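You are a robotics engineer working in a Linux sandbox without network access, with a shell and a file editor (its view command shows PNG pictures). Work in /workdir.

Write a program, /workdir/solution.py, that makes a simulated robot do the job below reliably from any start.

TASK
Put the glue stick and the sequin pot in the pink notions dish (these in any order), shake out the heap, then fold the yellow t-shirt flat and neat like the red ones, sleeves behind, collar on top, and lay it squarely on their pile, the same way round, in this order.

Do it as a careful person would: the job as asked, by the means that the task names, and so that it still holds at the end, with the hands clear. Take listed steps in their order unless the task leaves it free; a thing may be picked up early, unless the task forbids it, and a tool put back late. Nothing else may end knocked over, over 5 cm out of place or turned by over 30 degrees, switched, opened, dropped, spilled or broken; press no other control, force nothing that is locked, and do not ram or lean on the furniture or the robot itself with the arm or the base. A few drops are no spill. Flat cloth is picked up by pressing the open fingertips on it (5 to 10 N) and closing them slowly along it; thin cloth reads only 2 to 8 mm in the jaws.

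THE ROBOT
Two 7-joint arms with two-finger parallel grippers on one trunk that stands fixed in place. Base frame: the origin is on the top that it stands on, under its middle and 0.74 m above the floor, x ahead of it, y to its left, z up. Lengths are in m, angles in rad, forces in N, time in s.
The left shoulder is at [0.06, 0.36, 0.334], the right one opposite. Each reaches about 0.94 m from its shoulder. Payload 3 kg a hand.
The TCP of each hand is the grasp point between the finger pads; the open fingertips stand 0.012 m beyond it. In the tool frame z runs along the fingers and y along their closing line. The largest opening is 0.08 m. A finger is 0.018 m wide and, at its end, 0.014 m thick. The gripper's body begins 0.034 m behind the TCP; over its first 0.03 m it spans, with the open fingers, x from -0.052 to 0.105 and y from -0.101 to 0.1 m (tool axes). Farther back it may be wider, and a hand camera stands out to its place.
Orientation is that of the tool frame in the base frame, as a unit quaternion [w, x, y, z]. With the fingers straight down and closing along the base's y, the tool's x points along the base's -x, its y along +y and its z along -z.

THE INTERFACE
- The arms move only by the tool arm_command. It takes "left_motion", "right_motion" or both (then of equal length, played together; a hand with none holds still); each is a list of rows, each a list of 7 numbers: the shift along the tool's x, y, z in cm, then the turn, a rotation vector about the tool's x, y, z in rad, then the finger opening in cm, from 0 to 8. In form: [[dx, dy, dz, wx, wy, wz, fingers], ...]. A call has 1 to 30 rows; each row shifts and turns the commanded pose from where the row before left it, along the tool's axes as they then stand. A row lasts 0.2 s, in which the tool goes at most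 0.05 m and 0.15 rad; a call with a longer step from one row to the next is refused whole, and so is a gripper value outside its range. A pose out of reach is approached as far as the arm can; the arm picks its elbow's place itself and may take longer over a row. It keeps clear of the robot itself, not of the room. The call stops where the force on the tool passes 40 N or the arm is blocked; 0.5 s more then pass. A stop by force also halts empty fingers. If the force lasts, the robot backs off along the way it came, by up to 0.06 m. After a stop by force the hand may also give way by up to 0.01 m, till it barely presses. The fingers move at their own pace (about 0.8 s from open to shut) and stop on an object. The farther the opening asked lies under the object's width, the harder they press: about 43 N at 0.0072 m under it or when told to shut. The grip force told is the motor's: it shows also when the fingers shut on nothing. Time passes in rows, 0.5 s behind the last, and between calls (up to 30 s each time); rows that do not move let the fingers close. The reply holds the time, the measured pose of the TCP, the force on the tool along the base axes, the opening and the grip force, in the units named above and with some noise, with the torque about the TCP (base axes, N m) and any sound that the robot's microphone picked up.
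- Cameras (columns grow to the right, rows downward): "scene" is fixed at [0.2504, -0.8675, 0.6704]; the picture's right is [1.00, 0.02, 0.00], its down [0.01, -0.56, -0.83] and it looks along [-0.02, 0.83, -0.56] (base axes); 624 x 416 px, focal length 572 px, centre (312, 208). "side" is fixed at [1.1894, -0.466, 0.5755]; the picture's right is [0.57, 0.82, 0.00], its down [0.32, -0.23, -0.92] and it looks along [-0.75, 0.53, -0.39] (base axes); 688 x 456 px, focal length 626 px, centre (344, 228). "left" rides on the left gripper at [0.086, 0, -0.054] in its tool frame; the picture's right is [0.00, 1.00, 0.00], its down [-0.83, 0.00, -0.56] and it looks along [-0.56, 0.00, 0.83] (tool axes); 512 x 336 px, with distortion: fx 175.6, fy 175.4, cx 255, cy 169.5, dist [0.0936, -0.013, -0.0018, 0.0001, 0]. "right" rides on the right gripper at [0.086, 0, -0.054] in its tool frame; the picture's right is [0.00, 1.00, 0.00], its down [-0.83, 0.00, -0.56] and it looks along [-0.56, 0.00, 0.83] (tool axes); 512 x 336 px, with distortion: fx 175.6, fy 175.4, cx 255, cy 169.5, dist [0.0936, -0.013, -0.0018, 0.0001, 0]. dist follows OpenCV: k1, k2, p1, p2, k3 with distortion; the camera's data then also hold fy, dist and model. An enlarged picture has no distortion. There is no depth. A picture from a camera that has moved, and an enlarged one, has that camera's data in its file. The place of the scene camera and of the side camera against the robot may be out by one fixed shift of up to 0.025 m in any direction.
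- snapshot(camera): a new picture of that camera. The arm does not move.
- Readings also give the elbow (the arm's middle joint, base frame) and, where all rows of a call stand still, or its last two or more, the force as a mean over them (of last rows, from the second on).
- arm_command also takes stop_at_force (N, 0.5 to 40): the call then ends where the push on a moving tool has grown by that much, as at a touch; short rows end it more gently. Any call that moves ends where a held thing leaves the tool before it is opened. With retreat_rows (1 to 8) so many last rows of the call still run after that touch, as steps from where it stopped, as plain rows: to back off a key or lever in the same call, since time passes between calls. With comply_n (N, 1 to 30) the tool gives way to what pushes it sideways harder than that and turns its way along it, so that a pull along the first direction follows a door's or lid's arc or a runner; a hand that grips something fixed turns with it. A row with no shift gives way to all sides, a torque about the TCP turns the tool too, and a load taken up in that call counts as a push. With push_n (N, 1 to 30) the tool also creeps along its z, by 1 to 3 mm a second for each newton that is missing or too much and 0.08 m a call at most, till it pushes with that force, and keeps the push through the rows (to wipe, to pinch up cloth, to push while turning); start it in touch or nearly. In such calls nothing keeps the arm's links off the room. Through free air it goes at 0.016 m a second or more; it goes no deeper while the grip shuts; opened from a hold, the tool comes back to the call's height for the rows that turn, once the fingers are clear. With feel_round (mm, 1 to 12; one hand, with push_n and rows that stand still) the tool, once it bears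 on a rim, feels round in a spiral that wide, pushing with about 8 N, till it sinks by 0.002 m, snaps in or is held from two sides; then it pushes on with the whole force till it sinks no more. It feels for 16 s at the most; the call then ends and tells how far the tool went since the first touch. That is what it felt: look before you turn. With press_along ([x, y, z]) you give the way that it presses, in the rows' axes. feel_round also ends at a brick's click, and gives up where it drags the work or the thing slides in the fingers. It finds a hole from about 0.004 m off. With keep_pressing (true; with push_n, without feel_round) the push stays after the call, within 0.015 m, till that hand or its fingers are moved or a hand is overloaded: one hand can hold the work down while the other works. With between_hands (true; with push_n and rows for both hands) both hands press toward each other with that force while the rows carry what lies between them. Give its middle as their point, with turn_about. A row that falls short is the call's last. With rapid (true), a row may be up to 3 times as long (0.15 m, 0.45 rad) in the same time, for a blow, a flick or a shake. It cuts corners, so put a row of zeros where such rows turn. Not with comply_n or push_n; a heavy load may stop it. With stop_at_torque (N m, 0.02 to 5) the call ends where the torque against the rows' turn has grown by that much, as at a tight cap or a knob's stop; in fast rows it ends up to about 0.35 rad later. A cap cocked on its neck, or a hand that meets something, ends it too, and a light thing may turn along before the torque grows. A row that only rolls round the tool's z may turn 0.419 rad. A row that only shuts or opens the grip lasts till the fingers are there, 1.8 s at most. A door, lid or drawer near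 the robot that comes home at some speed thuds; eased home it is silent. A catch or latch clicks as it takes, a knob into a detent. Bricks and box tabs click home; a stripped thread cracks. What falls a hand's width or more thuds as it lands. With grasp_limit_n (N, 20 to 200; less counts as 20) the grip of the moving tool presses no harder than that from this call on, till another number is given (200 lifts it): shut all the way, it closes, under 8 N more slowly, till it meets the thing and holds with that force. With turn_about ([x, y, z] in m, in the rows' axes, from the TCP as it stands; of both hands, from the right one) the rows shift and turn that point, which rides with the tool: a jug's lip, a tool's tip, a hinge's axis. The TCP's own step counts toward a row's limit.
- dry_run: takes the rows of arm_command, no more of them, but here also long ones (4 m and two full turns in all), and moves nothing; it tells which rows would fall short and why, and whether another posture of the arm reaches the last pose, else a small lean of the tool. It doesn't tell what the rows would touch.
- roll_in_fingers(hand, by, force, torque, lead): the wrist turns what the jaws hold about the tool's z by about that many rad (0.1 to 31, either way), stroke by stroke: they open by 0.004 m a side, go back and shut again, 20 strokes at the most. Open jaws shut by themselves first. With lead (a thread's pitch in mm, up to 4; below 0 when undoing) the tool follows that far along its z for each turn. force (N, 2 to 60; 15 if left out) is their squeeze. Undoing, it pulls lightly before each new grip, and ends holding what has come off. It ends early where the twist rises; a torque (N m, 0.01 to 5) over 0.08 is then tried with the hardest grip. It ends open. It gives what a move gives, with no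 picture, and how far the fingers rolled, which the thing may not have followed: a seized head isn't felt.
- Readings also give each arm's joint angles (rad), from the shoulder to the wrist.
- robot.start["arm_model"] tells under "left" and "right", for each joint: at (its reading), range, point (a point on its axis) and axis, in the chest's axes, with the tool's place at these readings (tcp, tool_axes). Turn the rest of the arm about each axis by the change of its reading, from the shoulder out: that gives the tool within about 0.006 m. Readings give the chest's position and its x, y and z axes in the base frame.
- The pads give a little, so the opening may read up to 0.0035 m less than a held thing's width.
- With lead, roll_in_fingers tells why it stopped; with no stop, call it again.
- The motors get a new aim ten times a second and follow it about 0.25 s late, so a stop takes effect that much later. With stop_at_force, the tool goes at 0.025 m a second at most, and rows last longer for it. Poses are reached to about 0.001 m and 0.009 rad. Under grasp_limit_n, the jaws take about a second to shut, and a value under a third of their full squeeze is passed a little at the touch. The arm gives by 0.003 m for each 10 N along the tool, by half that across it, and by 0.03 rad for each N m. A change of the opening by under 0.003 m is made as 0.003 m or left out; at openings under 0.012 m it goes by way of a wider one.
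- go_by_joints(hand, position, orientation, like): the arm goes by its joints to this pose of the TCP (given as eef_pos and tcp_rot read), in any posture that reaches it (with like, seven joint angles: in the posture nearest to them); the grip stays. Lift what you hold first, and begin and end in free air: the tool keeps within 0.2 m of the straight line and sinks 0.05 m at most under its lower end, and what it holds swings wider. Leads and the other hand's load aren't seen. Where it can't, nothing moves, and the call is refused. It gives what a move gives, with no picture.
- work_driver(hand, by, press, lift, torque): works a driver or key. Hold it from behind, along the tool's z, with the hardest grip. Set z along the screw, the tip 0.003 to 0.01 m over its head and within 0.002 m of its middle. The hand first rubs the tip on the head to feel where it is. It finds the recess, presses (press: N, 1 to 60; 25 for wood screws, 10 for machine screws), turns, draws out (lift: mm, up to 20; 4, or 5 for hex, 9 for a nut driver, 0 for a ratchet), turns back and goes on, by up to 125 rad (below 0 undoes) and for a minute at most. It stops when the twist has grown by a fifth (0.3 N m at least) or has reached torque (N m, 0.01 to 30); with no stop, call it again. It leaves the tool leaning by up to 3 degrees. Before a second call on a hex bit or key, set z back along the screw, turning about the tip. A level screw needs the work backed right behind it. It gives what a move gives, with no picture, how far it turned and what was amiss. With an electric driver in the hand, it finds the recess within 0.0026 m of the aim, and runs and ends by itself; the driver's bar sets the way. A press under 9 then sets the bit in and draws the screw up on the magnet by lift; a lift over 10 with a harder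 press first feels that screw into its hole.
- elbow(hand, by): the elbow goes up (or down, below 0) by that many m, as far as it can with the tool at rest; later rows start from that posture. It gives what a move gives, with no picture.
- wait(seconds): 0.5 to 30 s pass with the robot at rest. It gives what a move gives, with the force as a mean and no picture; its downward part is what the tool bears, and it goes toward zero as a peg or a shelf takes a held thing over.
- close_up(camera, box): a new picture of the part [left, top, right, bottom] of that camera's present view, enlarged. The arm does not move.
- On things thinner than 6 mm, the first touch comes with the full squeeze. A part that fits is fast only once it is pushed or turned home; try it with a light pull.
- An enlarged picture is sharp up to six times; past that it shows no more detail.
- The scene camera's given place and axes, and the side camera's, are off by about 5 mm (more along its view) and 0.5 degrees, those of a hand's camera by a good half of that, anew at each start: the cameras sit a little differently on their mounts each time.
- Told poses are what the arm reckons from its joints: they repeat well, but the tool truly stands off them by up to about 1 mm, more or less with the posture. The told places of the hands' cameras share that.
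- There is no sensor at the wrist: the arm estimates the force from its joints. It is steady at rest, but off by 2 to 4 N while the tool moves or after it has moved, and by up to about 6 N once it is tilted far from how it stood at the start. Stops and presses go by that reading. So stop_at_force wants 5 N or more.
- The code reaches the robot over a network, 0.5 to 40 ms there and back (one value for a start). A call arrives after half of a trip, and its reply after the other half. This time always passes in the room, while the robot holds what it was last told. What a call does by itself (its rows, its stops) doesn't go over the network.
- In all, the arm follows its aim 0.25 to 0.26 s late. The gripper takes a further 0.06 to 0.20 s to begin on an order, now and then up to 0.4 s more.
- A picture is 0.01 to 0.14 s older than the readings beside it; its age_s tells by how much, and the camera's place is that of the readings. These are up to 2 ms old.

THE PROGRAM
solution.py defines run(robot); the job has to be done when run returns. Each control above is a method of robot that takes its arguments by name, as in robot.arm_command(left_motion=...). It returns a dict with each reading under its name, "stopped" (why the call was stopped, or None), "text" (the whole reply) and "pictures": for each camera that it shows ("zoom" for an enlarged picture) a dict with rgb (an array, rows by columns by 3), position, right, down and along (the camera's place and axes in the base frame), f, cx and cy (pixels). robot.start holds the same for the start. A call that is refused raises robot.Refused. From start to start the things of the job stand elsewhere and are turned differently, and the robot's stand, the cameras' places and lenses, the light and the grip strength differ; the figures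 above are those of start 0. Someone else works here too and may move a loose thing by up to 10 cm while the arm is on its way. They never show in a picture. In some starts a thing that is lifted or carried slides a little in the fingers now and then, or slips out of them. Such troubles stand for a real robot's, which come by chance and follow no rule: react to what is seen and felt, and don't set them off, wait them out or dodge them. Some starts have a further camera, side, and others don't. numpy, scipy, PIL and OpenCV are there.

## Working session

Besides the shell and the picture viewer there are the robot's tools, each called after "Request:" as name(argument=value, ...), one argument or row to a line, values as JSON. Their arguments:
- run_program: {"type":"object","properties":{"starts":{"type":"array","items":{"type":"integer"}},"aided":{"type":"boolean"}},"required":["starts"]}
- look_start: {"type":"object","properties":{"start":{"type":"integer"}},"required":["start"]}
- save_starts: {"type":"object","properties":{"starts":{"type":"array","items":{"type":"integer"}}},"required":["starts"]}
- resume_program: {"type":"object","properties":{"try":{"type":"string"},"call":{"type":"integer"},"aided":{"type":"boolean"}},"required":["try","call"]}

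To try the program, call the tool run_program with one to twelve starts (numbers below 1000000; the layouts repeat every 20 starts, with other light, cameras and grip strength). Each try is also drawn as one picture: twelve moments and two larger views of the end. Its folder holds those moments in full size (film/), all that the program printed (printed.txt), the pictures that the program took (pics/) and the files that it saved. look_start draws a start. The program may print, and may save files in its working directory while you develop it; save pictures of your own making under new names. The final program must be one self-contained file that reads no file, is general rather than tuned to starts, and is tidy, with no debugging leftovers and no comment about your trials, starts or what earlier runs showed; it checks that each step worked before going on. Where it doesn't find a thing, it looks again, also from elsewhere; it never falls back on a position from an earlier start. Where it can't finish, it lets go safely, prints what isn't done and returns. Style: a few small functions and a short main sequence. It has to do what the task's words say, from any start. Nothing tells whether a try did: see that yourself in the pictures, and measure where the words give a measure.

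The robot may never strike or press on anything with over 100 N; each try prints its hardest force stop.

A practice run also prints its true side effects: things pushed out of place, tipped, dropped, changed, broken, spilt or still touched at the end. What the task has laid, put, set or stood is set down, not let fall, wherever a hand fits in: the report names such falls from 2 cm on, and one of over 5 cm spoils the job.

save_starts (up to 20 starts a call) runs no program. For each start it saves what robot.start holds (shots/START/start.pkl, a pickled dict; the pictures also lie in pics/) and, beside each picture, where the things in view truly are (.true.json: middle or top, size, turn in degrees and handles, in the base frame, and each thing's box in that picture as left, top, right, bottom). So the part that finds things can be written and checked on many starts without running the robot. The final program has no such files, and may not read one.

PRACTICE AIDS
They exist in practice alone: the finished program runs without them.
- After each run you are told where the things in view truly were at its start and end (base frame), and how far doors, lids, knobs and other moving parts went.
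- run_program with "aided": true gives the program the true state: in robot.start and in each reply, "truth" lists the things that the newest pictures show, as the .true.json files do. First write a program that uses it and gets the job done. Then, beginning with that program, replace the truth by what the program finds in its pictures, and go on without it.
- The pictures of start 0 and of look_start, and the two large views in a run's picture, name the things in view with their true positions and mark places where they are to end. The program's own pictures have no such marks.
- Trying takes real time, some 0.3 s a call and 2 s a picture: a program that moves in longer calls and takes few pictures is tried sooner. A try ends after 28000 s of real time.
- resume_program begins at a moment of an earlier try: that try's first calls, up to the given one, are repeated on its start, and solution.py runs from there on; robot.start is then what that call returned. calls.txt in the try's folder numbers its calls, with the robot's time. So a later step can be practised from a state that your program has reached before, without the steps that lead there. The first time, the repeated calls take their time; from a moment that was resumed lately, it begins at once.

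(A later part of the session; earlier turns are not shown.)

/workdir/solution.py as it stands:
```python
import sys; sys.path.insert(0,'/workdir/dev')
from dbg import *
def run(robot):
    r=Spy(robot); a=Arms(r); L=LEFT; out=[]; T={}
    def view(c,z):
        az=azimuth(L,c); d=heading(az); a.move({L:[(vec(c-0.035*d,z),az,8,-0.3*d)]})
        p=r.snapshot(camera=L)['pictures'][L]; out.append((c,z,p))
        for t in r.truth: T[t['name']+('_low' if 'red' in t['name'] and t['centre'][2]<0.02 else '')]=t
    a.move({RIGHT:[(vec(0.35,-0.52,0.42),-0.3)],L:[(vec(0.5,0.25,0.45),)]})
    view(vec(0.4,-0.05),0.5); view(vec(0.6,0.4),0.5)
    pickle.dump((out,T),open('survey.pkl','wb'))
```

```bash
cd /workdir && cat dev/main.py
```

```text
"""Puts the sequin pot and the glue stick in the dish, shakes out the t-shirt, folds it and lays it on the pile.

The shirt is spread face down with its collar away from the robot and its sides are folded in. Both hands then
lift it by the shoulders and lay it on the pile, hem half first and chest on top.
"""
from collections import namedtuple

import cv2
import numpy as np
from scipy.spatial.transform import Rotation as Rot

LEFT, RIGHT = HANDS = ("left", "right")
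SIDE = {LEFT: 1, RIGHT: -1}
SHOULDER = {LEFT: np.array([0.06, 0.36]), RIGHT: np.array([0.06, -0.36])}
SHOULDER_Z = 0.334
HAND_LENGTH, WRIST_OFFSET = 0.2104, 0.088
DOWN = Rot.from_quat([0, 1, 0, 0])
LEANS = np.array(sorted(np.arange(-0.9, 1.3, 0.005), key=abs))
TOUCH_Z = 0.0135
SURVEY = np.array([(0.4, -0.05), (0.6, 0.4), (0.3, 0.3)])

MAT_RGB = np.array([98, 130, 109])
COLOURS = {  # hue from and to in degrees, least saturation
    "green": (90, 178, 0.12), "yellow": (31, 60, 0.45), "orange": (10, 28, 0.5), "red": (-12.5, 8, 0.33),
    "pink": (-35, -12.5, 0.35), "purple": (-105, -62, 0.25), "blue": (-148, -118, 0.35)}

Notion = namedtuple("Notion", "name colour width height grip_z seat")
POT = Notion("sequin pot", "orange", 0.042, 0.030, 0.018, -0.026)
GLUE = Notion("glue stick", "purple", 0.025, 0.072, 0.052, 0.030)
DISH_FLOOR, DISH_RIM = 0.004, 0.028
PILE_TOP, PILE_HALF = 0.042, np.array([0.095, 0.115])
SHIRT_LENGTH, HEM_HALF, FOLD_HALF, HOLD_HALF = 0.42, 0.157, 0.095, 0.066


class Unfinished(Exception):
    """A step could not be done."""


# ---------------------------------------------------------------- geometry

def vec(*parts):
    return np.hstack(parts).astype(float)


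def unit(v):
    return np.asarray(v, float) / max(np.linalg.norm(v), 1e-9)


def dist(a, b):
    return np.linalg.norm(np.subtract(a, b), axis=-1)


def normal(d):
    return vec(-d[1], d[0])


def angle(d):
    return float(np.arctan2(d[1], d[0]))


def heading(a):
    return vec(np.cos(a), np.sin(a))


def near_angle(a, to, period=2 * np.pi):
    return to + (a - to + period / 2) % period - period / 2


def farthest(points, direction):
    """The middle of the points that lie farthest in a direction."""
    reach = points @ unit(direction)
    tip = points[np.argmax(reach)]
    return points[(reach > reach.max() - 0.003) & (dist(points, tip) < 0.02)].mean(0)


class Frame:
    """Axes on the table: `up` runs along a thing, `left` across it."""

    def __init__(self, origin, up):
        self.origin, self.up = np.asarray(origin, float), unit(up)
        self.left = normal(self.up)

    def at(self, left, up):
        return self.origin + left * self.left + up * self.up

    def local(self, points):
        return (points - self.origin) @ self.left, (points - self.origin) @ self.up


def box_around(points):
    """The frame of the least rectangle round the points, `up` along its length, and its width and length."""
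    centre, size, turn = cv2.minAreaRect((points * 1000).astype(np.float32))
    up = heading(np.radians(turn + (90 if size[1] > size[0] else 0)))
    return Frame(np.array(centre) / 1000, up), min(size) / 1000, max(size) / 1000


def depth_inside(corners, points):
    """How far points lie inside a convex polygon whose corners run anticlockwise; below 0 is outside."""
    inward = [normal(unit(b - a)) for a, b in zip(corners, np.roll(corners, -1, 0))]
    return np.min([(points - a) @ n for a, n in zip(corners, inward)], axis=0)


def hull(points):
    return cv2.convexHull(points.astype(np.float32))[:, 0].astype(float)


# ---------------------------------------------------------------- arm poses
# A pose is a place, a yaw and a tilt: the way that the fingers lean from straight down, times the angle.

def azimuth(hand, p):
    return angle(p[:2] - SHOULDER[hand])


def in_reach(hand, p, tilts):
    """For each tilt, whether the wrist stays well within the arm's range."""
    lean = np.linalg.norm(tilts, axis=1, keepdims=True)
    along = np.c_[tilts * np.sinc(lean / np.pi), -np.cos(lean)]
    back = vec(SHOULDER[hand], SHOULDER_Z) - p + HAND_LENGTH * along
    axial = (back * along).sum(1)
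    span = np.hypot(np.linalg.norm(np.cross(back, along), axis=1) - WRIST_OFFSET, axial)
    return (span > 0.245) & (span < 0.703) & (np.linalg.norm(back[:, :2], axis=1) > 0.19)


def least_lean(hand, p, way):
    fits = in_reach(hand, p, np.outer(LEANS, way))
    return float(LEANS[np.argmax(fits)]) if fits.any() else None


def tilt_at(hand, p):
    """The least tilt toward or away from the shoulder with which the hand gets to p."""
    outward = heading(azimuth(hand, p))
    lean = least_lean(hand, p, outward)
    if lean is None:
        lean = 1.17 + p[2] - SHOULDER_Z if dist(p[:2], SHOULDER[hand]) > 0.4 else LEANS.min()
    return outward * lean


def tool_rotation(yaw, tilt):
    return Rot.from_rotvec([tilt[1], -tilt[0], 0]) * Rot.from_euler("z", yaw) * DOWN


def usable_yaw(hand, p, yaw):
    return near_angle(yaw, azimuth(hand, p) - 0.8 * SIDE[hand])


def grasp_pose(hand, p, yaw, either_way=True):
    """The yaw nearest to the given one, and a tilt about the closing line only, that reach p; or None."""
    for turn in sorted(np.arange(-1.5, 1.6, 0.15) if either_way else np.arange(-0.6, 0.7, 0.15), key=abs):
        way = heading(yaw + turn)
        lean = least_lean(hand, p, way)
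        if lean is None:
            continue
        if not either_way:
            if -0.8 < lean < 0.5:
                return usable_yaw(hand, p, yaw + turn), way * lean
        elif abs(lean) < 0.45:
            return near_angle(yaw + turn, azimuth(hand, p) - 0.4 * SIDE[hand], np.pi), way * lean
        elif abs(lean) < 0.95 and abs(way @ heading(azimuth(hand, p))) > 0.93:
            return usable_yaw(hand, p, angle(-way * lean)), way * lean  # the camera on the upper side
    return None


def pair(centre, across, half, z, splay=0.0):
    """Way points for two hands on either side of a centre, cameras outward and wrists leaning apart."""
    points = {}
    for hand in HANDS:
        p, inward = vec(centre + across * half * SIDE[hand], z), -across * SIDE[hand]
        tilt = tilt_at(hand, p)
        if splay:
            tilt = tilt + inward * max(0, splay - tilt @ inward)
        points[hand] = (p, usable_yaw(hand, p, angle(inward)), tilt)
    return points


def together(*steps):
    return {hand: [step[hand] for step in steps] for hand in steps[0]}


def leg_rows(start, goal, step, turn):
    """Rows of one straight leg for each hand, none longer than step or turning farther than turn."""
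    def sample(hand, shares):
        states = start[hand] + np.outer(shares, goal[hand] - start[hand])
        turns = Rot.concatenate([tool_rotation(s[3], tilt_at(hand, s[:3]) + s[4:]) for s in states])
        back = turns[:-1].inv()
        return np.c_[100 * back.apply(np.diff(states[:, :3], axis=0)), (back * turns[1:]).as_rotvec()]

    def load(rows):
        return np.maximum(np.linalg.norm(rows[:, :3], axis=1) / (100 * step), np.linalg.norm(rows[:, 3:], axis=1) / turn)

    shares = np.linspace(0, 1, 25)
    total = np.r_[0, np.cumsum(np.max([load(sample(hand, shares)) for hand in start], axis=0) + 1e-6)]
    for count in range(int(np.ceil(total[-1])), 200):
        rows = {hand: sample(hand, np.interp(np.linspace(0, total[-1], count + 1), total, shares)) for hand in start}
        if all(load(r).max() < 1.03 for r in rows.values()):
            return {hand: r.tolist() for hand, r in rows.items()}
    raise Unfinished("a move is out of reach")


# ---------------------------------------------------------------- pictures

class View:
    """A hand camera's picture, white-balanced and redrawn as if the camera had looked straight down."""
    SIZE, SCALE = 720, 260

    def __init__(self, picture, gains):
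        self.foot, self.height = np.array(picture["position"][:2]), picture["position"][2]
        slopes = (np.indices((self.SIZE, self.SIZE)).transpose(1, 2, 0) - self.SIZE / 2) / self.SCALE
        rays = np.dstack([slopes, -np.ones(slopes.shape[:2])])
        depth = np.maximum(rays @ picture["along"], 1e-3)
        x, y = rays @ picture["right"] / depth, rays @ picture["down"] / depth
        k1, k2, p1, p2, k3 = picture.get("dist") or [0] * 5
        r2 = np.minimum(x * x + y * y, 4)
        swell = 1 + k1 * r2 + k2 * r2 ** 2 + k3 * r2 ** 3
        u = (x * swell + 2 * p1 * x * y + p2 * (r2 + 2 * x * x)) * picture["f"] + picture["cx"]
        v = (y * swell + p1 * (r2 + 2 * y * y) + 2 * p2 * x * y) * picture.get("fy", picture["f"]) + picture["cy"]
        rgb = (picture["rgb"] * gains / 255).astype(np.float32)
        self.rgb = cv2.remap(rgb, np.where(r2 < 4, u, -9).astype(np.float32), v.astype(np.float32), cv2.INTER_LINEAR)
        self.hsv = cv2.cvtColor(cv2.GaussianBlur(self.rgb, (0, 0), 0.9), cv2.COLOR_RGB2HSV)

    def cell(self, z):
        return (self.height - z) / self.SCALE

    def blobs(self, colour, z, least, join=0.0, thin=0.003):
        """The filled patches of a colour with at least that area, largest first, as points at height z."""
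        low, high, saturation = COLOURS[colour]
        hue = (self.hsv[..., 0] + 180) % 360 - 180
        mask = ((hue > low) & (hue < high) & (self.hsv[..., 1] > saturation) & (self.hsv[..., 2] > 0.1)).astype(np.uint8)
        for operation, size in ((cv2.MORPH_OPEN, thin), (cv2.MORPH_CLOSE, join)):
            width = int(size / self.cell(z) / 2) * 2 + 1
            mask = cv2.morphologyEx(mask, operation, cv2.getStructuringElement(cv2.MORPH_ELLIPSE, (width, width)))
        found = []
        for outline in cv2.findContours(mask, cv2.RETR_EXTERNAL, cv2.CHAIN_APPROX_SIMPLE)[0]:
            if cv2.contourArea(outline) * self.cell(z) ** 2 > least:
                patch = cv2.drawContours(np.zeros_like(mask), [outline], 0, 1, -1)
                found.append(self.foot + (np.argwhere(patch) - self.SIZE / 2) * self.cell(z))
        return sorted(found, key=len, reverse=True)


def white_balance(rgb):
    """Gains that give the cutting mat its own colour."""
    hue, saturation, _ = cv2.split(cv2.cvtColor(np.ascontiguousarray(rgb), cv2.COLOR_RGB2HSV))
    mat = (hue > 38) & (hue < 95) & (saturation > 25)
    return MAT_RGB / np.median(rgb[mat], axis=0) if mat.mean() > 0.05 else np.ones(3)


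# ---------------------------------------------------------------- the robot

class Bot:
    """Moves the hands along way points and takes pictures with the left hand's camera."""

    def __init__(self, robot):
        self.robot, self.now = robot, robot.start
        self.opening = {hand: 8.0 for hand in HANDS}
        self.gains = None

    def place(self, hand):
        return np.array(self.now[hand + "_eef_pos"])

    def gap(self, hand):
        return self.now[hand + "_finger_gap"]

    def holds_cloth(self, hands):
        return all(self.gap(hand) > 0.0007 for hand in hands)

    def yaw_and_tilt(self, hand):
        rotation = Rot.from_quat(np.roll(self.now[hand + "_tcp_rot"], -1))
        along = rotation.apply([0, 0, 1])
        tilt = unit(along[:2]) * np.arccos(np.clip(-along[2], -1, 1))
        yaw = -(tool_rotation(0, tilt).inv() * rotation).as_rotvec()[2]
        return usable_yaw(hand, self.place(hand), yaw), tilt

    def send(self, rows, **options):
        for first in range(0, len(next(iter(rows.values()))), 30):
            motions = {hand + "_motion": r[first:first + 30] for hand, r in rows.items()}
            self.now = self.robot.arm_command(**motions, **options)
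            if self.now["stopped"]:
                return False
        return True

    def move(self, ways, step=0.048, rest=0, opening=None, **options):
        """Runs through each hand's list of (place, yaw, tilt). A yaw left out stays; a tilt left out is the least."""
        state, rows = {}, {hand: [] for hand in ways}
        for hand in ways:
            yaw, tilt = self.yaw_and_tilt(hand)
            state[hand] = vec(self.place(hand), yaw, tilt - tilt_at(hand, self.place(hand)))
            self.opening[hand] = self.opening[hand] if opening is None else float(opening)
        for k in range(max(map(len, ways.values()))):
            goal = dict(state)
            for hand in (hand for hand in ways if k < len(ways[hand])):
                p, yaw, tilt = (*ways[hand][k], None, None)[:3]
                goal[hand] = vec(p, state[hand][3] if yaw is None else yaw, (0, 0) if tilt is None else tilt - tilt_at(hand, p))
            for hand, shifts in leg_rows(state, goal, step, 0.43 if options.get("rapid") else 0.145).items():
                rows[hand] += shifts
            state = goal
        return self.send({hand: [row + [self.opening[hand]] for row in rows[hand] + [[0] * 6] * rest] for hand in ways}, **options)

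    def shift(self, hands, *offsets, **options):
        """Moves hands by offsets from where they are, turned as they are."""
        return self.move({h: [(self.place(h) + o, *self.yaw_and_tilt(h)) for o in offsets] for h in hands}, **options)

    def grip(self, hands, opening, **options):
        self.opening.update({hand: float(opening) for hand in hands})
        self.send({hand: [[0] * 6 + [float(opening)]] for hand in hands}, **options)

    def let_go(self, hands, opening=2.5):
        self.grip(hands, opening)
        self.move({hand: [(self.place(hand) + vec(0, 0, 0.09), None, self.yaw_and_tilt(hand)[1])] for hand in hands})

    def raised(self, hand, z):
        p = self.place(hand)
        return (vec(p[:2], max(p[2], z)),)

    def park_right(self):
        park = vec(0.36, -0.5, 0.42)
        if dist(self.place(RIGHT), park) > 0.05:
            self.move({RIGHT: [self.raised(RIGHT, 0.2), (park, 0.3)]}, opening=8)

    def snap(self):
        picture = self.robot.snapshot(camera=LEFT)["pictures"][LEFT]
        if self.gains is None:
            self.gains = white_balance(picture["rgb"])
        return View(picture, self.gains)

    def look(self, centre, z=0.47, lead=-0.035, opening=8):
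        """A view from above the centre, or from as near to it as the left arm gets."""
        self.park_right()
        outward = heading(azimuth(LEFT, centre))
        radius, tilt = max(dist(centre, SHOULDER[LEFT]) + lead, 0.3), -0.3 * outward
        while not in_reach(LEFT, vec(SHOULDER[LEFT] + outward * radius, z), tilt[None])[0]:
            radius -= 0.01
        above = (vec(SHOULDER[LEFT] + outward * radius, z), angle(outward), tilt)
        self.move({LEFT: [self.raised(LEFT, 0.16), above]}, opening=opening)
        return self.snap()

    def search(self, find, what, near=None, **options):
        """Looks near a place and then over the whole table till `find` makes something of a view."""
        stands = ([] if near is None else [(near, options)]) + [(centre, {"z": 0.5}) for centre in SURVEY]
        for centre, how in stands:
            found = find(self.look(centre, **how))
            if found is not None:
                return found
        raise Unfinished("the %s is not to be seen" % what)


# ---------------------------------------------------------------- the table and what stands on it
< truncated lines 347-487 >
...in(), row.max()) if len(row) else (np.nan, np.nan) for row in rows]).T


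def find_hem(points):
    """The shirt's frame, from the middle of its hem toward the collar, if the lower body lies open; else None."""
    cell, size = 0.005, 170
    shape = np.full((50, 77), -1.0, np.float32)
    shape[:9, :], shape[:, :9], shape[:, -9:] = 0, 0, 0
    shape[9:, 9:-9] = 1 / (41 * 59)
    rim = np.ones(shape.shape, bool)
    rim[5:, 5:-5] = False
    shape[rim] = -1 / rim.sum()
    best = (0, None)
    for turn in np.radians(np.arange(0, 360, 3)):
        frame = Frame(points.mean(0), heading(turn))
        left, up = np.clip(np.array(frame.local(points)) / cell + size / 2, 0, size - 1).astype(int)
        mask = np.zeros((size, size), np.float32)
        mask[up, left] = 1
        _, score, _, (col, row) = cv2.minMaxLoc(cv2.matchTemplate(mask, shape, cv2.TM_CCORR))
        if score > best[0]:
            best = score, Frame(frame.at((col + 38.5 - size / 2) * cell, (row + 8 - size / 2) * cell), frame.up)
    if best[0] < 0.88:
        return None
    frame, heights = best[1], np.arange(0.05, 0.21, 0.02)
    slope, offset = np.polyfit(heights, edges(frame, points, heights).mean(0), 1)
    frame = Frame(frame.at(offset, 0), frame.up + slope * frame.left)
    hem = edges(Frame(frame.origin, -frame.left), points, np.arange(-0.1, 0.11, 0.02))[0]
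    return Frame(frame.at(0, np.median(hem)), frame.up)


def sleeve_tip(shirt, points, side):
    return farthest(points[shirt.local(points)[1] > 0.2], side * shirt.left + 0.3 * shirt.up)


def lies_flat(shirt, points):
    """Whether the body is open to its full width and length and both sleeves show."""
    right, left = edges(shirt, points, np.arange(0.04, 0.22, 0.02))
    across, up = shirt.local(points)
    return bool(np.all(np.abs(left - right - 2 * HEM_HALF) < 0.022) and abs(up[np.abs(across) < 0.08].max() - 0.435) < 0.025
                and min(across.max(), -across.min()) > 0.172)


# ---------------------------------------------------------------- shaking out and spreading

def choose_site(mat, pile):
    """Where the shirt is best spread: on the mat, off the pile and within reach of both hands."""
    hems = np.mgrid[0.14:0.7:0.01, -0.2:0.7:0.01].reshape(2, -1).T
    best = (np.inf, None)
    for turn in np.radians(np.arange(-45, 16, 5)):
        axes = Frame((0, 0), heading(turn))
        outline = [hems + axes.at(s * l, h) for l, h in ((0.16, 0), (0.21, 0.25), (0.245, 0.32), (0.06, 0.43)) for s in (1, -1)]
        on_mat = np.min([depth_inside(mat, p) for p in outline], axis=0)
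        off_pile = np.min([(np.abs(pile.local(p)).T - PILE_HALF).max(1) for p in outline + [hems + axes.at(-0.2, 0.1)]], axis=0)
        wants = [(30, 0.0 - on_mat), (1, 0.04 - on_mat), (30, 0.015 - off_pile), (1, 0.08 - off_pile),
                 (2, dist(hems + axes.at(-HOLD_HALF, 0.4), SHOULDER[RIGHT]) - 0.77),
                 (1, dist(hems + axes.at(0.24, 0.42), SHOULDER[LEFT]) - 0.76),
                 (1, 0.34 - dist(hems + axes.at(0.03, 0.03), SHOULDER[LEFT]))]
        cost = sum(weight * np.maximum(lack, 0) ** 2 for weight, lack in wants) + 0.002 * (turn + 0.25) ** 2
        if cost.min() < best[0]:
            best = cost.min(), Frame(hems[np.argmin(cost)], axes.up)
    return best[1]


def pinch(bot, poses, opening, z=TOUCH_Z):
    """Presses the open fingertips on the cloth and shuts them. poses: for each hand (spot, yaw, tilt)."""
    ways = {}
    for hand, (spot, yaw, tilt) in poses.items():
        lean = np.linalg.norm(tilt)
        touch = z + 0.008 * np.sin(lean) - 0.012 * (1 - np.cos(lean))
        apart = heading(yaw) * -0.04 * (len(poses) > 1)
        ways[hand] = [(vec(spot + apart, 0.14), yaw, tilt), (vec(spot, 0.045), yaw, tilt), (vec(spot, touch), yaw, tilt)]
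    if bot.move(ways, opening=opening):
        press = {hand: float(np.clip((7 - bot.now[hand + "_wrist_force"][2]) * 0.03, -0.4, 0.2)) for hand in poses}
        bot.opening.update({hand: 0.0 for hand in poses})
        bot.send({hand: [[0, 0, press[hand], 0, 0, 0, opening], [0] * 7] for hand in poses}, grasp_limit_n=200)
        if bot.holds_cloth(poses):
            return True
    bot.let_go(list(poses), opening)
    return False


def pinch_left(bot, spot, closing, opening, z=TOUCH_Z):
    pose = grasp_pose(LEFT, vec(spot, z), angle(normal(closing)))
    return pose is not None and pinch(bot, {LEFT: (spot, *pose)}, opening, z)


def two_hand_poses(spots, splay=0.0):
    """Pinch poses for both hands, closing across the line between them; None if one is out of reach."""
    across, poses = unit(spots[LEFT] - spots[RIGHT]), {}
    for hand, spot in spots.items():
        pose = grasp_pose(hand, vec(spot, TOUCH_Z), angle(-across * SIDE[hand]), either_way=False)
        if pose is None:
            return None
        yaw, tilt = pose
        if splay and np.linalg.norm(tilt) < splay:
            tilt = heading(yaw) * splay
        poses[hand] = (spot, yaw, tilt)
    return poses


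def shake(bot, hands):
    up, down = vec(0, 0, 0.02), vec(0, 0, -0.1)
    ways = {hand: [(bot.place(hand) + offset,) for offset in (down, down, up, up) * 2] for hand in hands}
    bot.move(ways, step=0.14, rest=2, rapid=True)


def inside_tip(points, tip):
    """A spot to pinch just inside a tip of the cloth, and the way from the tip into the cloth."""
    inward = unit(points[dist(points, tip) < 0.04].mean(0) - tip)
    return tip + 0.018 * inward, inward


def hang_by_one(bot, site, points, tip):
    """Lifts the shirt by one tip, shakes it and trails it out across the site."""
    spot, inward = inside_tip(points, tip)
    if not pinch_left(bot, spot, normal(inward), 4):
        return False
    middle = site.at(0, 0.22)
    bot.move({LEFT: [(vec(spot, 0.1), None, bot.yaw_and_tilt(LEFT)[1]), (vec(middle, 0.58), azimuth(LEFT, middle) - 0.6)]})
    shake(bot, [LEFT])
    bot.move({LEFT: [(vec(site.at(-0.22, 0.22), 0.54),), (vec(site.at(0.28, 0.22), 0.04),)]}, step=0.045)
    bot.let_go([LEFT], 5)
    return True


def hang_by_two(bot, site, spots, drop, opening):
    """Lifts the shirt by two spots, draws it taut, shakes it and trails it toward the robot; it hangs `drop` deep."""
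    poses = two_hand_poses(spots)
    if poses is None or not pinch(bot, poses, opening):
        return False
    half, middle = dist(*spots.values()) / 2, site.at(0, 0.24)
    lift = {hand: (vec(spot, 0.1), yaw, tilt) for hand, (spot, yaw, tilt) in poses.items()}
    bot.move(together(lift, pair(middle, site.left, max(half - 0.01, 0.14), drop + 0.1)))
    if drop < SHIRT_LENGTH:
        bot.move(together(pair(middle, site.left, max(half - 0.01, 0.2), drop + 0.1)), stop_at_force=7)
        taut = not bot.move(together(pair(middle, site.left, 0.27, drop + 0.1)), stop_at_force=6)
        half = dist(bot.place(LEFT), bot.place(RIGHT)) / 2 - 0.012 * taut
        bot.move(together(pair(middle, site.left, half, drop + 0.1)))
        shake(bot, HANDS)
    path = [(0.43, drop + 0.04), (0.43, drop), (0.49 - drop, 0.05), (0.44 - drop, 0.02)]
    bot.move(together(*[pair(site.at(0, up), site.left, half + 0.002, z) for up, z in path]), step=0.035)
    held = bot.holds_cloth(HANDS)
    bot.let_go(HANDS)
    return held


def hem_spots(shirt, points, wearers_left):
    """Pinch spots in the hem's corners, for each hand the one on that side of the wearer."""
    spots = {}
    for hand in HANDS:
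        outward = wearers_left * SIDE[hand]
        corner = farthest(points[shirt.local(points)[1] < 0.15], outward - shirt.up)
        spots[hand] = corner + 0.006 * shirt.up - 0.013 * outward
    return spots


def widest_spots(site, points, after_pair):
    """The next two tips to hang it by: its two ends, or what trails farthest and the held end farther from that."""
    ends = [farthest(points, site.left), farthest(points, -site.left)]
    if after_pair:
        near = points[site.local(points)[1] < 0.17]
        if len(near):
            ends = [farthest(near, site.left), farthest(near, -site.left)]
        trailing = farthest(points, site.up)
        ends[int(dist(ends[0], trailing) > dist(ends[1], trailing))] = trailing
    return {hand: inside_tip(points, tip)[0] for hand, tip in zip(HANDS, ends)}


def spread(bot, site, pile):
    """Shakes the shirt out till it lies flat and face down on the site; gives its frame and its points."""
    last, pairs = None, 0
    for _ in range(20):
        points, face_up = find_shirt(bot, pile, site.at(0, 0.22))
        shirt, done = find_hem(points), None
        if shirt:
            wearers_left = shirt.left * (-1 if face_up else 1)
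            if wearers_left @ site.left < 0.3:
                done = hang_by_one(bot, site, points, sleeve_tip(shirt, points, -1 if face_up else 1)) and "one"
            elif not face_up and last == "hem" and lies_flat(shirt, points):
                return shirt, points
            else:
                done = hang_by_two(bot, site, hem_spots(shirt, points, wearers_left), SHIRT_LENGTH, 3) and "hem"
        elif last in ("one", "two") and pairs < 3:
            spots = widest_spots(site, points, last == "two")
            if dist(*spots.values()) > (0.38 if last == "one" else 0.3):
                done = hang_by_two(bot, site, spots, 0.33, 4) and "two"
        if done is None or (not done and last is None):
            middle = points.mean(0)
            usable = points[np.abs(dist(points, SHOULDER[LEFT]) - 0.53) < 0.3]
            tip = farthest(usable, -site.left) if last == "one" else usable[np.argmax(dist(usable, middle))]
            done = hang_by_one(bot, site, points, tip) and "one"
        last, pairs = done or None, pairs + 1 if done == "two" else 0
    raise Unfinished("the t-shirt could not be spread flat")


# ---------------------------------------------------------------- folding

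def fold_over(bot, spot, goal, inward, height):
    """Pinches an edge, turns it over in a low arc and lays it at the goal."""
    if not pinch_left(bot, spot, inward, 3):
        return False
    way = []
    for share in np.linspace(0, 1, 7)[1:]:
        p = vec(spot + (goal - spot) * (1 - np.cos(np.pi * share)) / 2, 0.014 * (1 + share) + height * np.sin(np.pi * share))
        way.append((p, None, tilt_at(LEFT, p) - 0.3 * share * inward))
    bot.move({LEFT: way}, step=0.035)
    bot.grip([LEFT], 2)
    bot.shift([LEFT], vec(0.015 * inward, 0.025), vec(0.015 * inward, 0.1))
    return True


def fold_side(bot, pile, shirt, points, side):
    """Folds one side of the shirt on its back, first at the hem and then at the sleeve; gives the shirt's points."""
    inward, middle = -side * shirt.left, shirt.at(0, 0.22)
    tip_left, tip_up = shirt.local(sleeve_tip(shirt, points, side))
    for _ in range(3):
        left, up = shirt.local(points)
        k = np.argmax(np.where(up < 0.12, side * left - 0.6 * np.abs(up - 0.025), -1))
        goal = shirt.at(side * (2 * FOLD_HALF + 0.003) - left[k], up[k] + 0.005)
        folded = fold_over(bot, points[k] + 0.008 * inward, goal, inward, 0.045)
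        points = find_shirt(bot, pile, middle).points
        if folded:
            break
    for _ in range(3):
        spot = sleeve_tip(shirt, points, side) + 0.01 * inward - 0.012 * shirt.up
        goal = shirt.at(side * (2 * FOLD_HALF + 0.02) - tip_left, np.clip(tip_up, 0.31, 0.35))
        folded = fold_over(bot, spot, goal, inward, 0.07)
        points = find_shirt(bot, pile, middle).points
        if folded:
            break
    return points


def is_strip(shirt, points):
    """Whether both sides are folded in along straight lines, as wide apart as the pile is wide."""
    right, left = edges(shirt, points, np.arange(0.03, 0.38, 0.02))
    width = left - right
    return bool(np.all(np.abs(width - 2 * FOLD_HALF) < 0.035) and abs(width[-8:].max() - 2 * FOLD_HALF) < 0.022)


def shoulder_spots(shirt, points):
    middle = np.nanmean(edges(shirt, points, [0.33, 0.35, 0.37]))
    left, up = shirt.local(points)
    spots = {}
    for hand in HANDS:
        across = middle + SIDE[hand] * HOLD_HALF
        spots[hand] = shirt.at(across, up[np.abs(left - across) < 0.006].max() - 0.014)
    return spots


def take_by_shoulders(bot, pile, shirt, points):
    """Pinches both shoulders; a strip beyond the right hand's reach is first drawn toward it."""
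    for _ in range(5):
        spots = shoulder_spots(shirt, points)
        poses = two_hand_poses(spots, splay=0.2)
        if poses and pinch(bot, poses, 4, z=0.016):
            return True
        if poses is None:
            edge = shirt.at(edges(shirt, points, [0.35])[0, 0] + 0.01, 0.35)
            pull = dist(spots[RIGHT], SHOULDER[RIGHT]) - 0.79
            if pinch_left(bot, edge, shirt.left, 4, z=0.016):
                bot.shift([LEFT], vec(0, 0, 0.012), vec(-shirt.left * np.clip(1.2 * pull, 0.03, 0.1), 0.012), step=0.02)
                bot.let_go([LEFT])
        points = find_shirt(bot, pile, shirt.at(0, 0.22)).points
        box = box_around(points)[0]
        up = box.up * np.sign(box.up @ shirt.up)
        shirt = Frame(box.origin + up * ((points - box.origin) @ up).min(), up)
    return False


def lay_on_pile(bot, shirt, pile):
    """Lifts the strip, lays its hem half on the pile and turns the chest half over on it."""
    half = dist(bot.place(LEFT), bot.place(RIGHT)) / 2 + 0.002
    start = (bot.place(LEFT) + bot.place(RIGHT))[:2] / 2
    lift = [pair(start - back * shirt.up, shirt.left, half, z, 0.2) for back, z in ((0.03, 0.12), (0.14, 0.3), (0.2, 0.51))]
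    bot.move(together(*lift, pair(pile.at(0, 0.092), -pile.left, half, PILE_TOP + 0.47, 0.2)), step=0.035, rest=5)
    if not bot.holds_cloth(HANDS):
        return False
    path = [(0.092, 0.44), (0.012, 0.39), (-0.148, 0.22), (-0.058, 0.18), (0.022, 0.11), (0.067, 0.045)]
    bot.move(together(*[pair(pile.at(0, up), -pile.left, half, PILE_TOP + z, 0.2) for up, z in path]), step=0.03)
    bot.let_go(HANDS)
    bot.move(together(pair(pile.at(0, -0.03), -pile.left, half + 0.06, 0.3, 0.1)))
    return True


def fold_onto_pile(bot, mat):
    pile = find_from_above(bot, see_pile, "pile of red t-shirts")
    site = choose_site(mat, pile)
    for _ in range(3):
        shirt, points = spread(bot, site, pile)
        for side in (-1, 1):
            points = fold_side(bot, pile, shirt, points, side)
        if not is_strip(shirt, points):
            continue
        pile = find_from_above(bot, see_pile, "pile of red t-shirts", pile.origin)
        if take_by_shoulders(bot, pile, shirt, points) and lay_on_pile(bot, shirt, pile):
            bot.look(pile.origin, z=0.4, lead=0.066)
            return
    raise Unfinished("the t-shirt could not be folded neatly")


def run(robot):
    bot = Bot(robot)
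    try:
        mat = find_mat(bot)
        for notion in (POT, GLUE):
            put_in_dish(bot, notion, mat)
        fold_onto_pile(bot, mat)
    except Unfinished as trouble:
        print("Not done:", trouble)
```

```bash
cd /workdir && cat dev/hooks.py && cat dev/build.sh && cat dev/t1.py && ls dev runs
```

```text
# ======== development hooks
import sys, time, pickle, os
_n = [0]
class _Spy:
    def __init__(s, r):
        s.r = r; s.start = r.start; s.Refused = r.Refused; s.truth = None; s.n = 0
        if 'time' not in s.start: s.start = dict(r.wait(seconds=0.5))
    def __getattr__(s, name):
        def f(**kw):
            r = getattr(s.r, name)(**kw); s.n += 1
            if r.get('pictures'): s.truth = r.get('truth'); s.pic = list(r['pictures'].values())[0]
            if name in ('arm_command', 'go_by_joints'):
                hs = [h for h in HANDS if h + '_motion' in kw or kw.get('hand') == h]
                print('   #%d n%d t%.0f' % (s.n, len(kw.get(hs[0] + '_motion', [])), r['time']), *['%s %s g%.1f F%s q%s' % (h[0], np.round(r[h + '_eef_pos'], 3).tolist(), r[h + '_finger_gap'] * 1000, np.round(r[h + '_wrist_force']).astype(int).tolist(), np.round(r[h + '_joint angles'], 1).tolist()) for h in hs])
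                for l in r['text'].split('\n'):
                    if not l.startswith(('time', 'left_', 'right_', 'chest', 'left joints', 'right joints', 'stops so')): print('  ! #%d' % s.n, l[:170])
            return r
        return f
def _fmt(x):
    if isinstance(x, Frame): return 'F(%.3f,%.3f,%.0f)' % (*x.origin, np.degrees(angle(x.up)))
    if isinstance(x, np.ndarray): return str(np.round(x, 3).tolist()) if x.size < 20 else 'pts'
    if isinstance(x, dict): return '{' + ' '.join(_fmt(v) for v in x.values()) + '}'
    if isinstance(x, Notion): return x.name
    if isinstance(x, (tuple, list)): return '(' + ' '.join(map(_fmt, x)) + ')'
    if isinstance(x, (Bot, View)) or callable(x): return ''
    if isinstance(x, float): return '%.3f' % x
    return str(x)
def _trace(name, pre=False):
    f = globals()[name]
    def g(*a, **k):
        if pre: print('>', name, 'at #%d' % _spy.n, _fmt([x for x in a if not isinstance(x, Frame)]))
        r = f(*a, **k); print('<', name, _fmt(r)); return r
    globals()[name] = g
def _top(view, c, half=0.36, res=0.002, z=0.005):
    n = int(2 * half / res); X, Y = np.meshgrid(c[0] + half - res * np.arange(n), c[1] + half - res * np.arange(n), indexing='ij')
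    r = ((X - view.foot[0]) / view.cell(z) + view.SIZE / 2).astype(np.float32); cc = ((Y - view.foot[1]) / view.cell(z) + view.SIZE / 2).astype(np.float32)
    im = np.ascontiguousarray(np.clip(cv2.remap(view.rgb, cc, r, cv2.INTER_LINEAR) * 255, 0, 255).astype(np.uint8)[:, :, ::-1])
    return im, lambda p: (int((c[1] + half - p[1]) / res), int((c[0] + half - p[0]) / res))
_last = {}
def _hook():
    for n in ('put_in_dish', 'hang_by_one', 'hang_by_two', 'fold_over', 'take_by_shoulders', 'lay_on_pile'): _trace(n, True)
    for n in ('find_mat', 'find_from_above', 'locate', 'take', 'choose_site', 'find_hem', 'lies_flat', 'is_strip') + tuple(globals().get('_MORE', ())): _trace(n)
    see = see_shirt
    def see2(view, *a):
        r = see(view, *a)
        if r is not None:
            _n[0] += 1; im, px = _top(view, box_around(r.points)[0].origin, 0.32)
            y = [t for t in (_spy.truth or []) if t['name'].startswith('yellow')]
            if y:
                for k, q in enumerate(y[0]['own_corners'] + [y[0]['neck']]): cv2.putText(im, 'ABCDN'[k], px(q), 0, 0.5, (255, 0, 255), 1)
                cv2.putText(im, '%s top %s' % (y[0]['lies_open'], y[0]['top_z']), (5, im.shape[0] - 8), 0, 0.6, (255, 255, 255), 1)
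            _last.update(im=im, px=px, name='top_%02d.png' % _n[0]); cv2.imwrite(_last['name'], im)
            pickle.dump((r.points.astype(np.float32), r.face_up, y), open('pts_%02d.pkl' % _n[0], 'wb'))
            print('look %d at #%d face_up %s' % (_n[0], _spy.n, r.face_up))
        return r
    globals()['see_shirt'] = see2
    pin = pinch
    def pin2(bot, poses, *a, **k):
        r = pin(bot, poses, *a, **k); print('  pinch', r, [round(bot.gap(h) * 1000, 1) for h in poses])
        if _last:
            for h, p in poses.items(): cv2.circle(_last['im'], _last['px'](p[0]), 5, ((255, 255, 0) if h == LEFT else (0, 0, 255)), 2 if r else 1)
            cv2.imwrite(_last['name'], _last['im'])
        return r
    globals()['pinch'] = pin2
def _final(robot):
    for cam in ('side', 'scene'):
        try:
            w = robot.snapshot(camera=cam)['pictures'][cam]; c = _last.get('pile')
            if c is None: return
            d = np.array([[*(c + heading(t) * 0.17), z] for t in np.arange(0, 6.3, 0.5) for z in (0, 0.1)]) - w['position']
            u = d @ w['right'] / (d @ w['along']) * w['f'] + w['cx']; v = d @ w['down'] / (d @ w['along']) * w['f'] + w['cy']; H, W = w['rgb'].shape[:2]
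            p = robot.close_up(camera=cam, box=[int(max(0, u.min())), int(max(0, v.min())), int(min(W - 1, u.max())), int(min(H - 1, v.max()))])['pictures']['zoom']
            cv2.imwrite('end_%s.png' % cam, p['rgb'][:, :, ::-1])
        except Exception as e: print('no final', cam, e)
_run = globals().get('_experiment', run)
def run(robot):
    global _spy
    sys.stdout = open('log.txt', 'w', buffering=1); _spy = _Spy(robot); _hook()
    sp = see_pile
    def sp2(view):
        r = sp(view)
        if r: _last['pile'] = r.origin
        return r
    globals()['see_pile'] = sp2
    sn = Bot.snap
    def sn2(s): _last['view'] = sn(s); return _last['view']
    Bot.snap = sn2
    _run(_spy)
    if 'pile' in _last:
        cv2.imwrite('end_a.png', _top(_last['view'], _last['pile'], 0.19, 0.0012, 0.06)[0]); _final(_spy)
    print('END', [t for t in (_spy.truth or []) if t['name'].startswith('yellow')])
#!/bin/sh
# build.sh [experiment file]
cd /workdir; cat dev/main.py $1 dev/hooks.py > solution.py; python3 -c "import ast;ast.parse(open('solution.py').read())"
import sys; sys.path.insert(0,'/workdir/dev')
from main import *
import pickle,glob,time,json
for f in sorted(glob.glob('runs/019_*/survey.pkl')):
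    out,T=pickle.load(open(f,'rb')); g=white_balance(out[0][2]['rgb']); t=time.time()
    V=[View(p,g) for c,z,p in out]
    mat=cv2.approxPolyDP(hull(np.vstack([v.blobs('green',0,0.1,thin=0.012)[0] for v in V])).astype(np.float32),0.008,True)[:,0].astype(float)
    d=see_dish(V[0]); p=see_pile(V[0]); s=f[9:16]
    s+=' dish %s %.0f'%(np.round((d.origin-T['pink notions dish']['top'][:2])*1000),np.degrees(angle(d.left))-T['pink notions dish']['yaw']) if d else ' NO DISH'
    s+=' pile %s %.0f'%(np.round(p.origin,3),np.degrees(angle(p.up))-90) if p else ' NO PILE'
    for n in (POT,GLUE):
        for v in V:
            q=see_notion(v,n,mat); s+=' %s'%(None if q is None else np.round((box_around(q)[0].origin-T[n.name]['centre'][:2])*1000))
    site=choose_site(mat,p); s+=' site %s %.0f r%.2f'%(site.origin.round(2),np.degrees(angle(site.up)),dist(site.at(-.066,.4),SHOULDER[RIGHT]))
    print(s,len(mat),'%.1f'%(time.time()-t))
for f in ['runs/010_start2/pics/078_left','runs/006_start2/pics/060_left','runs/006_start2/pics/031_left']:
    p=json.load(open(f+'.json')); p['rgb']=cv2.imread(f+'.png')[:,:,::-1]; v=View(p,white_balance(p['rgb'])); c=see_shirt(v,Frame((0.34,-0.04),(-1,1)))
    t=time.time(); h=find_hem(c.points); print(c.face_up,h and (h.origin,np.degrees(angle(h.up)),lies_flat(h,c.points),edges(h,c.points,[0.05,0.2]),h.local(c.points)[1].max()),time.time()-t)
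dev:
__pycache__
build.sh
core.py
dbg.py
geo.py
hooks.py
lib.py
main.py
mont.py
out
row.py
show.py
sv.py
sv2.py
t1.py
variant.txt

runs:
002_start1
003_start2
004_start1
004_start2
004_start6
005_start0
005_start1
005_start10
005_start17
005_start2
005_start3
005_start4
005_start6
006_start0
006_start2
006_start4
006_start6
006_start7
007_start2
008_start2
009_start2
010_start2
011_start2
012_start2
013_start2
014_start2
015_start2
016_start2
017_start2
018_start2
019_start20
019_start23
019_start24
019_start26
019_start29
019_start30
019_start31
019_start33
019_start37
019_start38
```

```bash
cd /workdir && sed -n 343,492p dev/main.py
```

```text
# ---------------------------------------------------------------- the table and what stands on it

def find_mat(bot):
    """The corners of the cutting mat, as far as the hand sees it."""
    patches = [view.blobs("green", 0, 0.1, thin=0.012)[:1] for view in (bot.look(centre, z=0.5) for centre in SURVEY)]
    if not any(patches):
        raise Unfinished("the table is not to be seen")
    corners = hull(np.vstack(sum(patches, [])))
    return cv2.approxPolyDP(corners.astype(np.float32), 0.008, True)[:, 0].astype(float)


def see_dish(view):
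    """The dish's frame, with `left` pointing away from the right arm's foot."""
    for points in view.blobs("pink", DISH_RIM, 0.004, join=0.01):
        dish, width, length = box_around(points)
        if 0.105 < width < 0.14 and 0.135 < length < 0.17:
            return Frame(dish.origin, dish.up * np.sign(dish.left @ (dish.origin - SHOULDER[RIGHT])))
    return None


def see_pile(view):
    """The pile's frame, with `up` toward the collars: away from the print."""
    for points in view.blobs("red", PILE_TOP - 0.006, 0.012, join=0.01):
        pile, width, length = box_around(points)
        stars = [star.mean(0) for star in view.blobs("yellow", PILE_TOP, 0.0004)]
        stars = [star for star in stars if dist(star, pile.origin) < 0.09]
        if 0.17 < width < 0.225 and 0.21 < length < 0.265 and stars:
            return Frame(pile.origin, pile.up * np.sign(pile.up @ (pile.origin - stars[0])))
    return None


def find_from_above(bot, see, what, near=None):
    """Finds a thing with a frame and measures it again with the camera right above it."""
    frame = bot.search(see, what, near, z=0.36, lead=0.066)
    if near is None or dist(frame.origin, near) > 0.03:
        frame = see(bot.look(frame.origin, z=0.36, lead=0.066)) or frame
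    return frame


# ---------------------------------------------------------------- the notions

def see_notion(view, notion, mat):
    """The points that the thing covers at half its height."""
    for points in view.blobs(notion.colour, notion.height / 2, 0.00018, join=0.04 if notion is GLUE else 0.015, thin=0.005):
        _, width, length = box_around(points)
        if 0.6 * notion.width < width < 2 * notion.width and length < 0.14 and depth_inside(mat, points.mean(0)) > 0:
            return points
    return None


def locate(bot, notion, mat, near):
    """Where the thing is, seen from right above, and the way that it lies if it is not standing."""
    for _ in range(4):
        points = bot.search(lambda view: see_notion(view, notion, mat), notion.name, near, z=0.24, lead=0.066)
        box, width, length = box_around(points)
        settled, near = near is not None and dist(box.origin, near) < 0.015, box.origin
        if settled:
            break
    return box.origin, box.up if notion is GLUE and length > 0.058 and length > 2 * width else None


def take(bot, notion, mat, spot, lying):
    """Grips and lifts the thing; gives the height of the grip, or None if it was not there to be had."""
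    z = 0.016 if lying is not None else notion.grip_z
    pose = grasp_pose(LEFT, vec(spot, z), azimuth(LEFT, spot) if lying is None else angle(lying))
    if pose is None:
        pose = azimuth(LEFT, spot) - np.pi, tilt_at(LEFT, vec(spot, z))
    yaw, tilt = pose
    above = vec(spot, z) - 0.075 * tool_rotation(yaw, tilt).apply([0, 0, 1])
    bot.move({LEFT: [(above + vec(0, 0, 0.05), yaw, tilt), (above, yaw, tilt)]}, opening=7.5)
    points = see_notion(bot.snap(), notion, mat)
    if points is None or dist(box_around(points)[0].origin, spot) > 0.025:
        return None
    if bot.move({LEFT: [(vec(spot, z), yaw, tilt)]}, stop_at_force=12):
        bot.grip([LEFT], 0, grasp_limit_n=25)
    if not 0.6 * notion.width < bot.gap(LEFT) < notion.width + 0.008:
        bot.let_go([LEFT], 7.5)
        return None
    bot.move({LEFT: [(above, yaw, tilt)]})
    return z


def set_in_dish(bot, notion, dish, grip_z):
    """Carries the thing over the table to its seat in the dish and sets it down."""
    seat, yaw, z = dish.at(0.008, notion.seat), usable_yaw(LEFT, dish.origin, angle(-dish.left)), 0.135 + grip_z
    inward = vec(SHOULDER[LEFT] + 0.5 * heading(azimuth(LEFT, bot.place(LEFT))), z)
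    bot.move({LEFT: [bot.raised(LEFT, z), (inward,), (vec(seat, z), yaw)]})
    if bot.gap(LEFT) < 0.01:
        return
    now = see_dish(bot.snap())
    if now and dist(now.origin, dish.origin) > 0.015:
        seat, yaw = now.at(0.008, notion.seat), usable_yaw(LEFT, now.origin, angle(-now.left))
    bot.move({LEFT: [(vec(seat, z), yaw), (vec(seat, grip_z + 0.045),)]})
    bot.move({LEFT: [(vec(seat, grip_z + DISH_FLOOR + 0.001),)]}, stop_at_force=7)
    bot.let_go([LEFT], 100 * bot.gap(LEFT) + 1.0)


def put_in_dish(bot, notion, mat):
    dish, spot = find_from_above(bot, see_dish, "dish"), None
    for _ in range(7):
        spot, lying = locate(bot, notion, mat, spot)
        if dist(spot, dish.origin) < 0.2:
            dish = find_from_above(bot, see_dish, "dish", dish.origin)
            if np.all(np.abs(dish.local(spot)) < (0.048, 0.063)):
                return
        grip_z = take(bot, notion, mat, spot, lying)
        if grip_z is not None:
            set_in_dish(bot, notion, dish, grip_z)
            spot = dish.at(0.008, notion.seat)
    raise Unfinished("the %s could not be put in the dish" % notion.name)


# ---------------------------------------------------------------- seeing the shirt

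Cloth = namedtuple("Cloth", "points face_up")


def see_shirt(view, pile):
    parts = view.blobs("yellow", 0.005, 0.0012, thin=0.007)
    parts = [p for p in parts if len(p) * view.cell(0) ** 2 > 0.006 or dist(p.mean(0), pile.origin) > 0.13]
    if not parts or len(parts[0]) * view.cell(0) ** 2 < 0.008:
        return None
    points = np.vstack([p for p in parts if dist(p.mean(0), parts[0].mean(0)) < 0.3])
    rays = [p for p in view.blobs("blue", 0.005, 0.00004) if depth_inside(hull(points), p.mean(0)) > 0]
    return Cloth(points, len(rays) > 1)


def find_shirt(bot, pile, near):
    """The shirt's points, from a view that shows all of it."""
    for _ in range(3):
        cloth = bot.search(lambda view: see_shirt(view, pile), "t-shirt", near)
        if dist(cloth.points, near).max() < 0.35:
            break
        near = box_around(cloth.points)[0].origin
    return cloth


def edges(frame, points, heights):
    """The right and left edge of the cloth at each height along the frame; nan where there is none."""
    left, up = frame.local(points)
    rows = [left[np.abs(up - h) < 0.004] for h in heights]
    return np.array([(row.min(), row.max()) if len(row) else (np.nan, np.nan) for row in rows]).T


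def find_hem(points):
    """The shirt's frame, from the middle of its hem toward the collar, if the lower body lies open; else None."""
    cell, size = 0.005, 170
    shape = np.full((50, 77), -1.0, np.float32)
```

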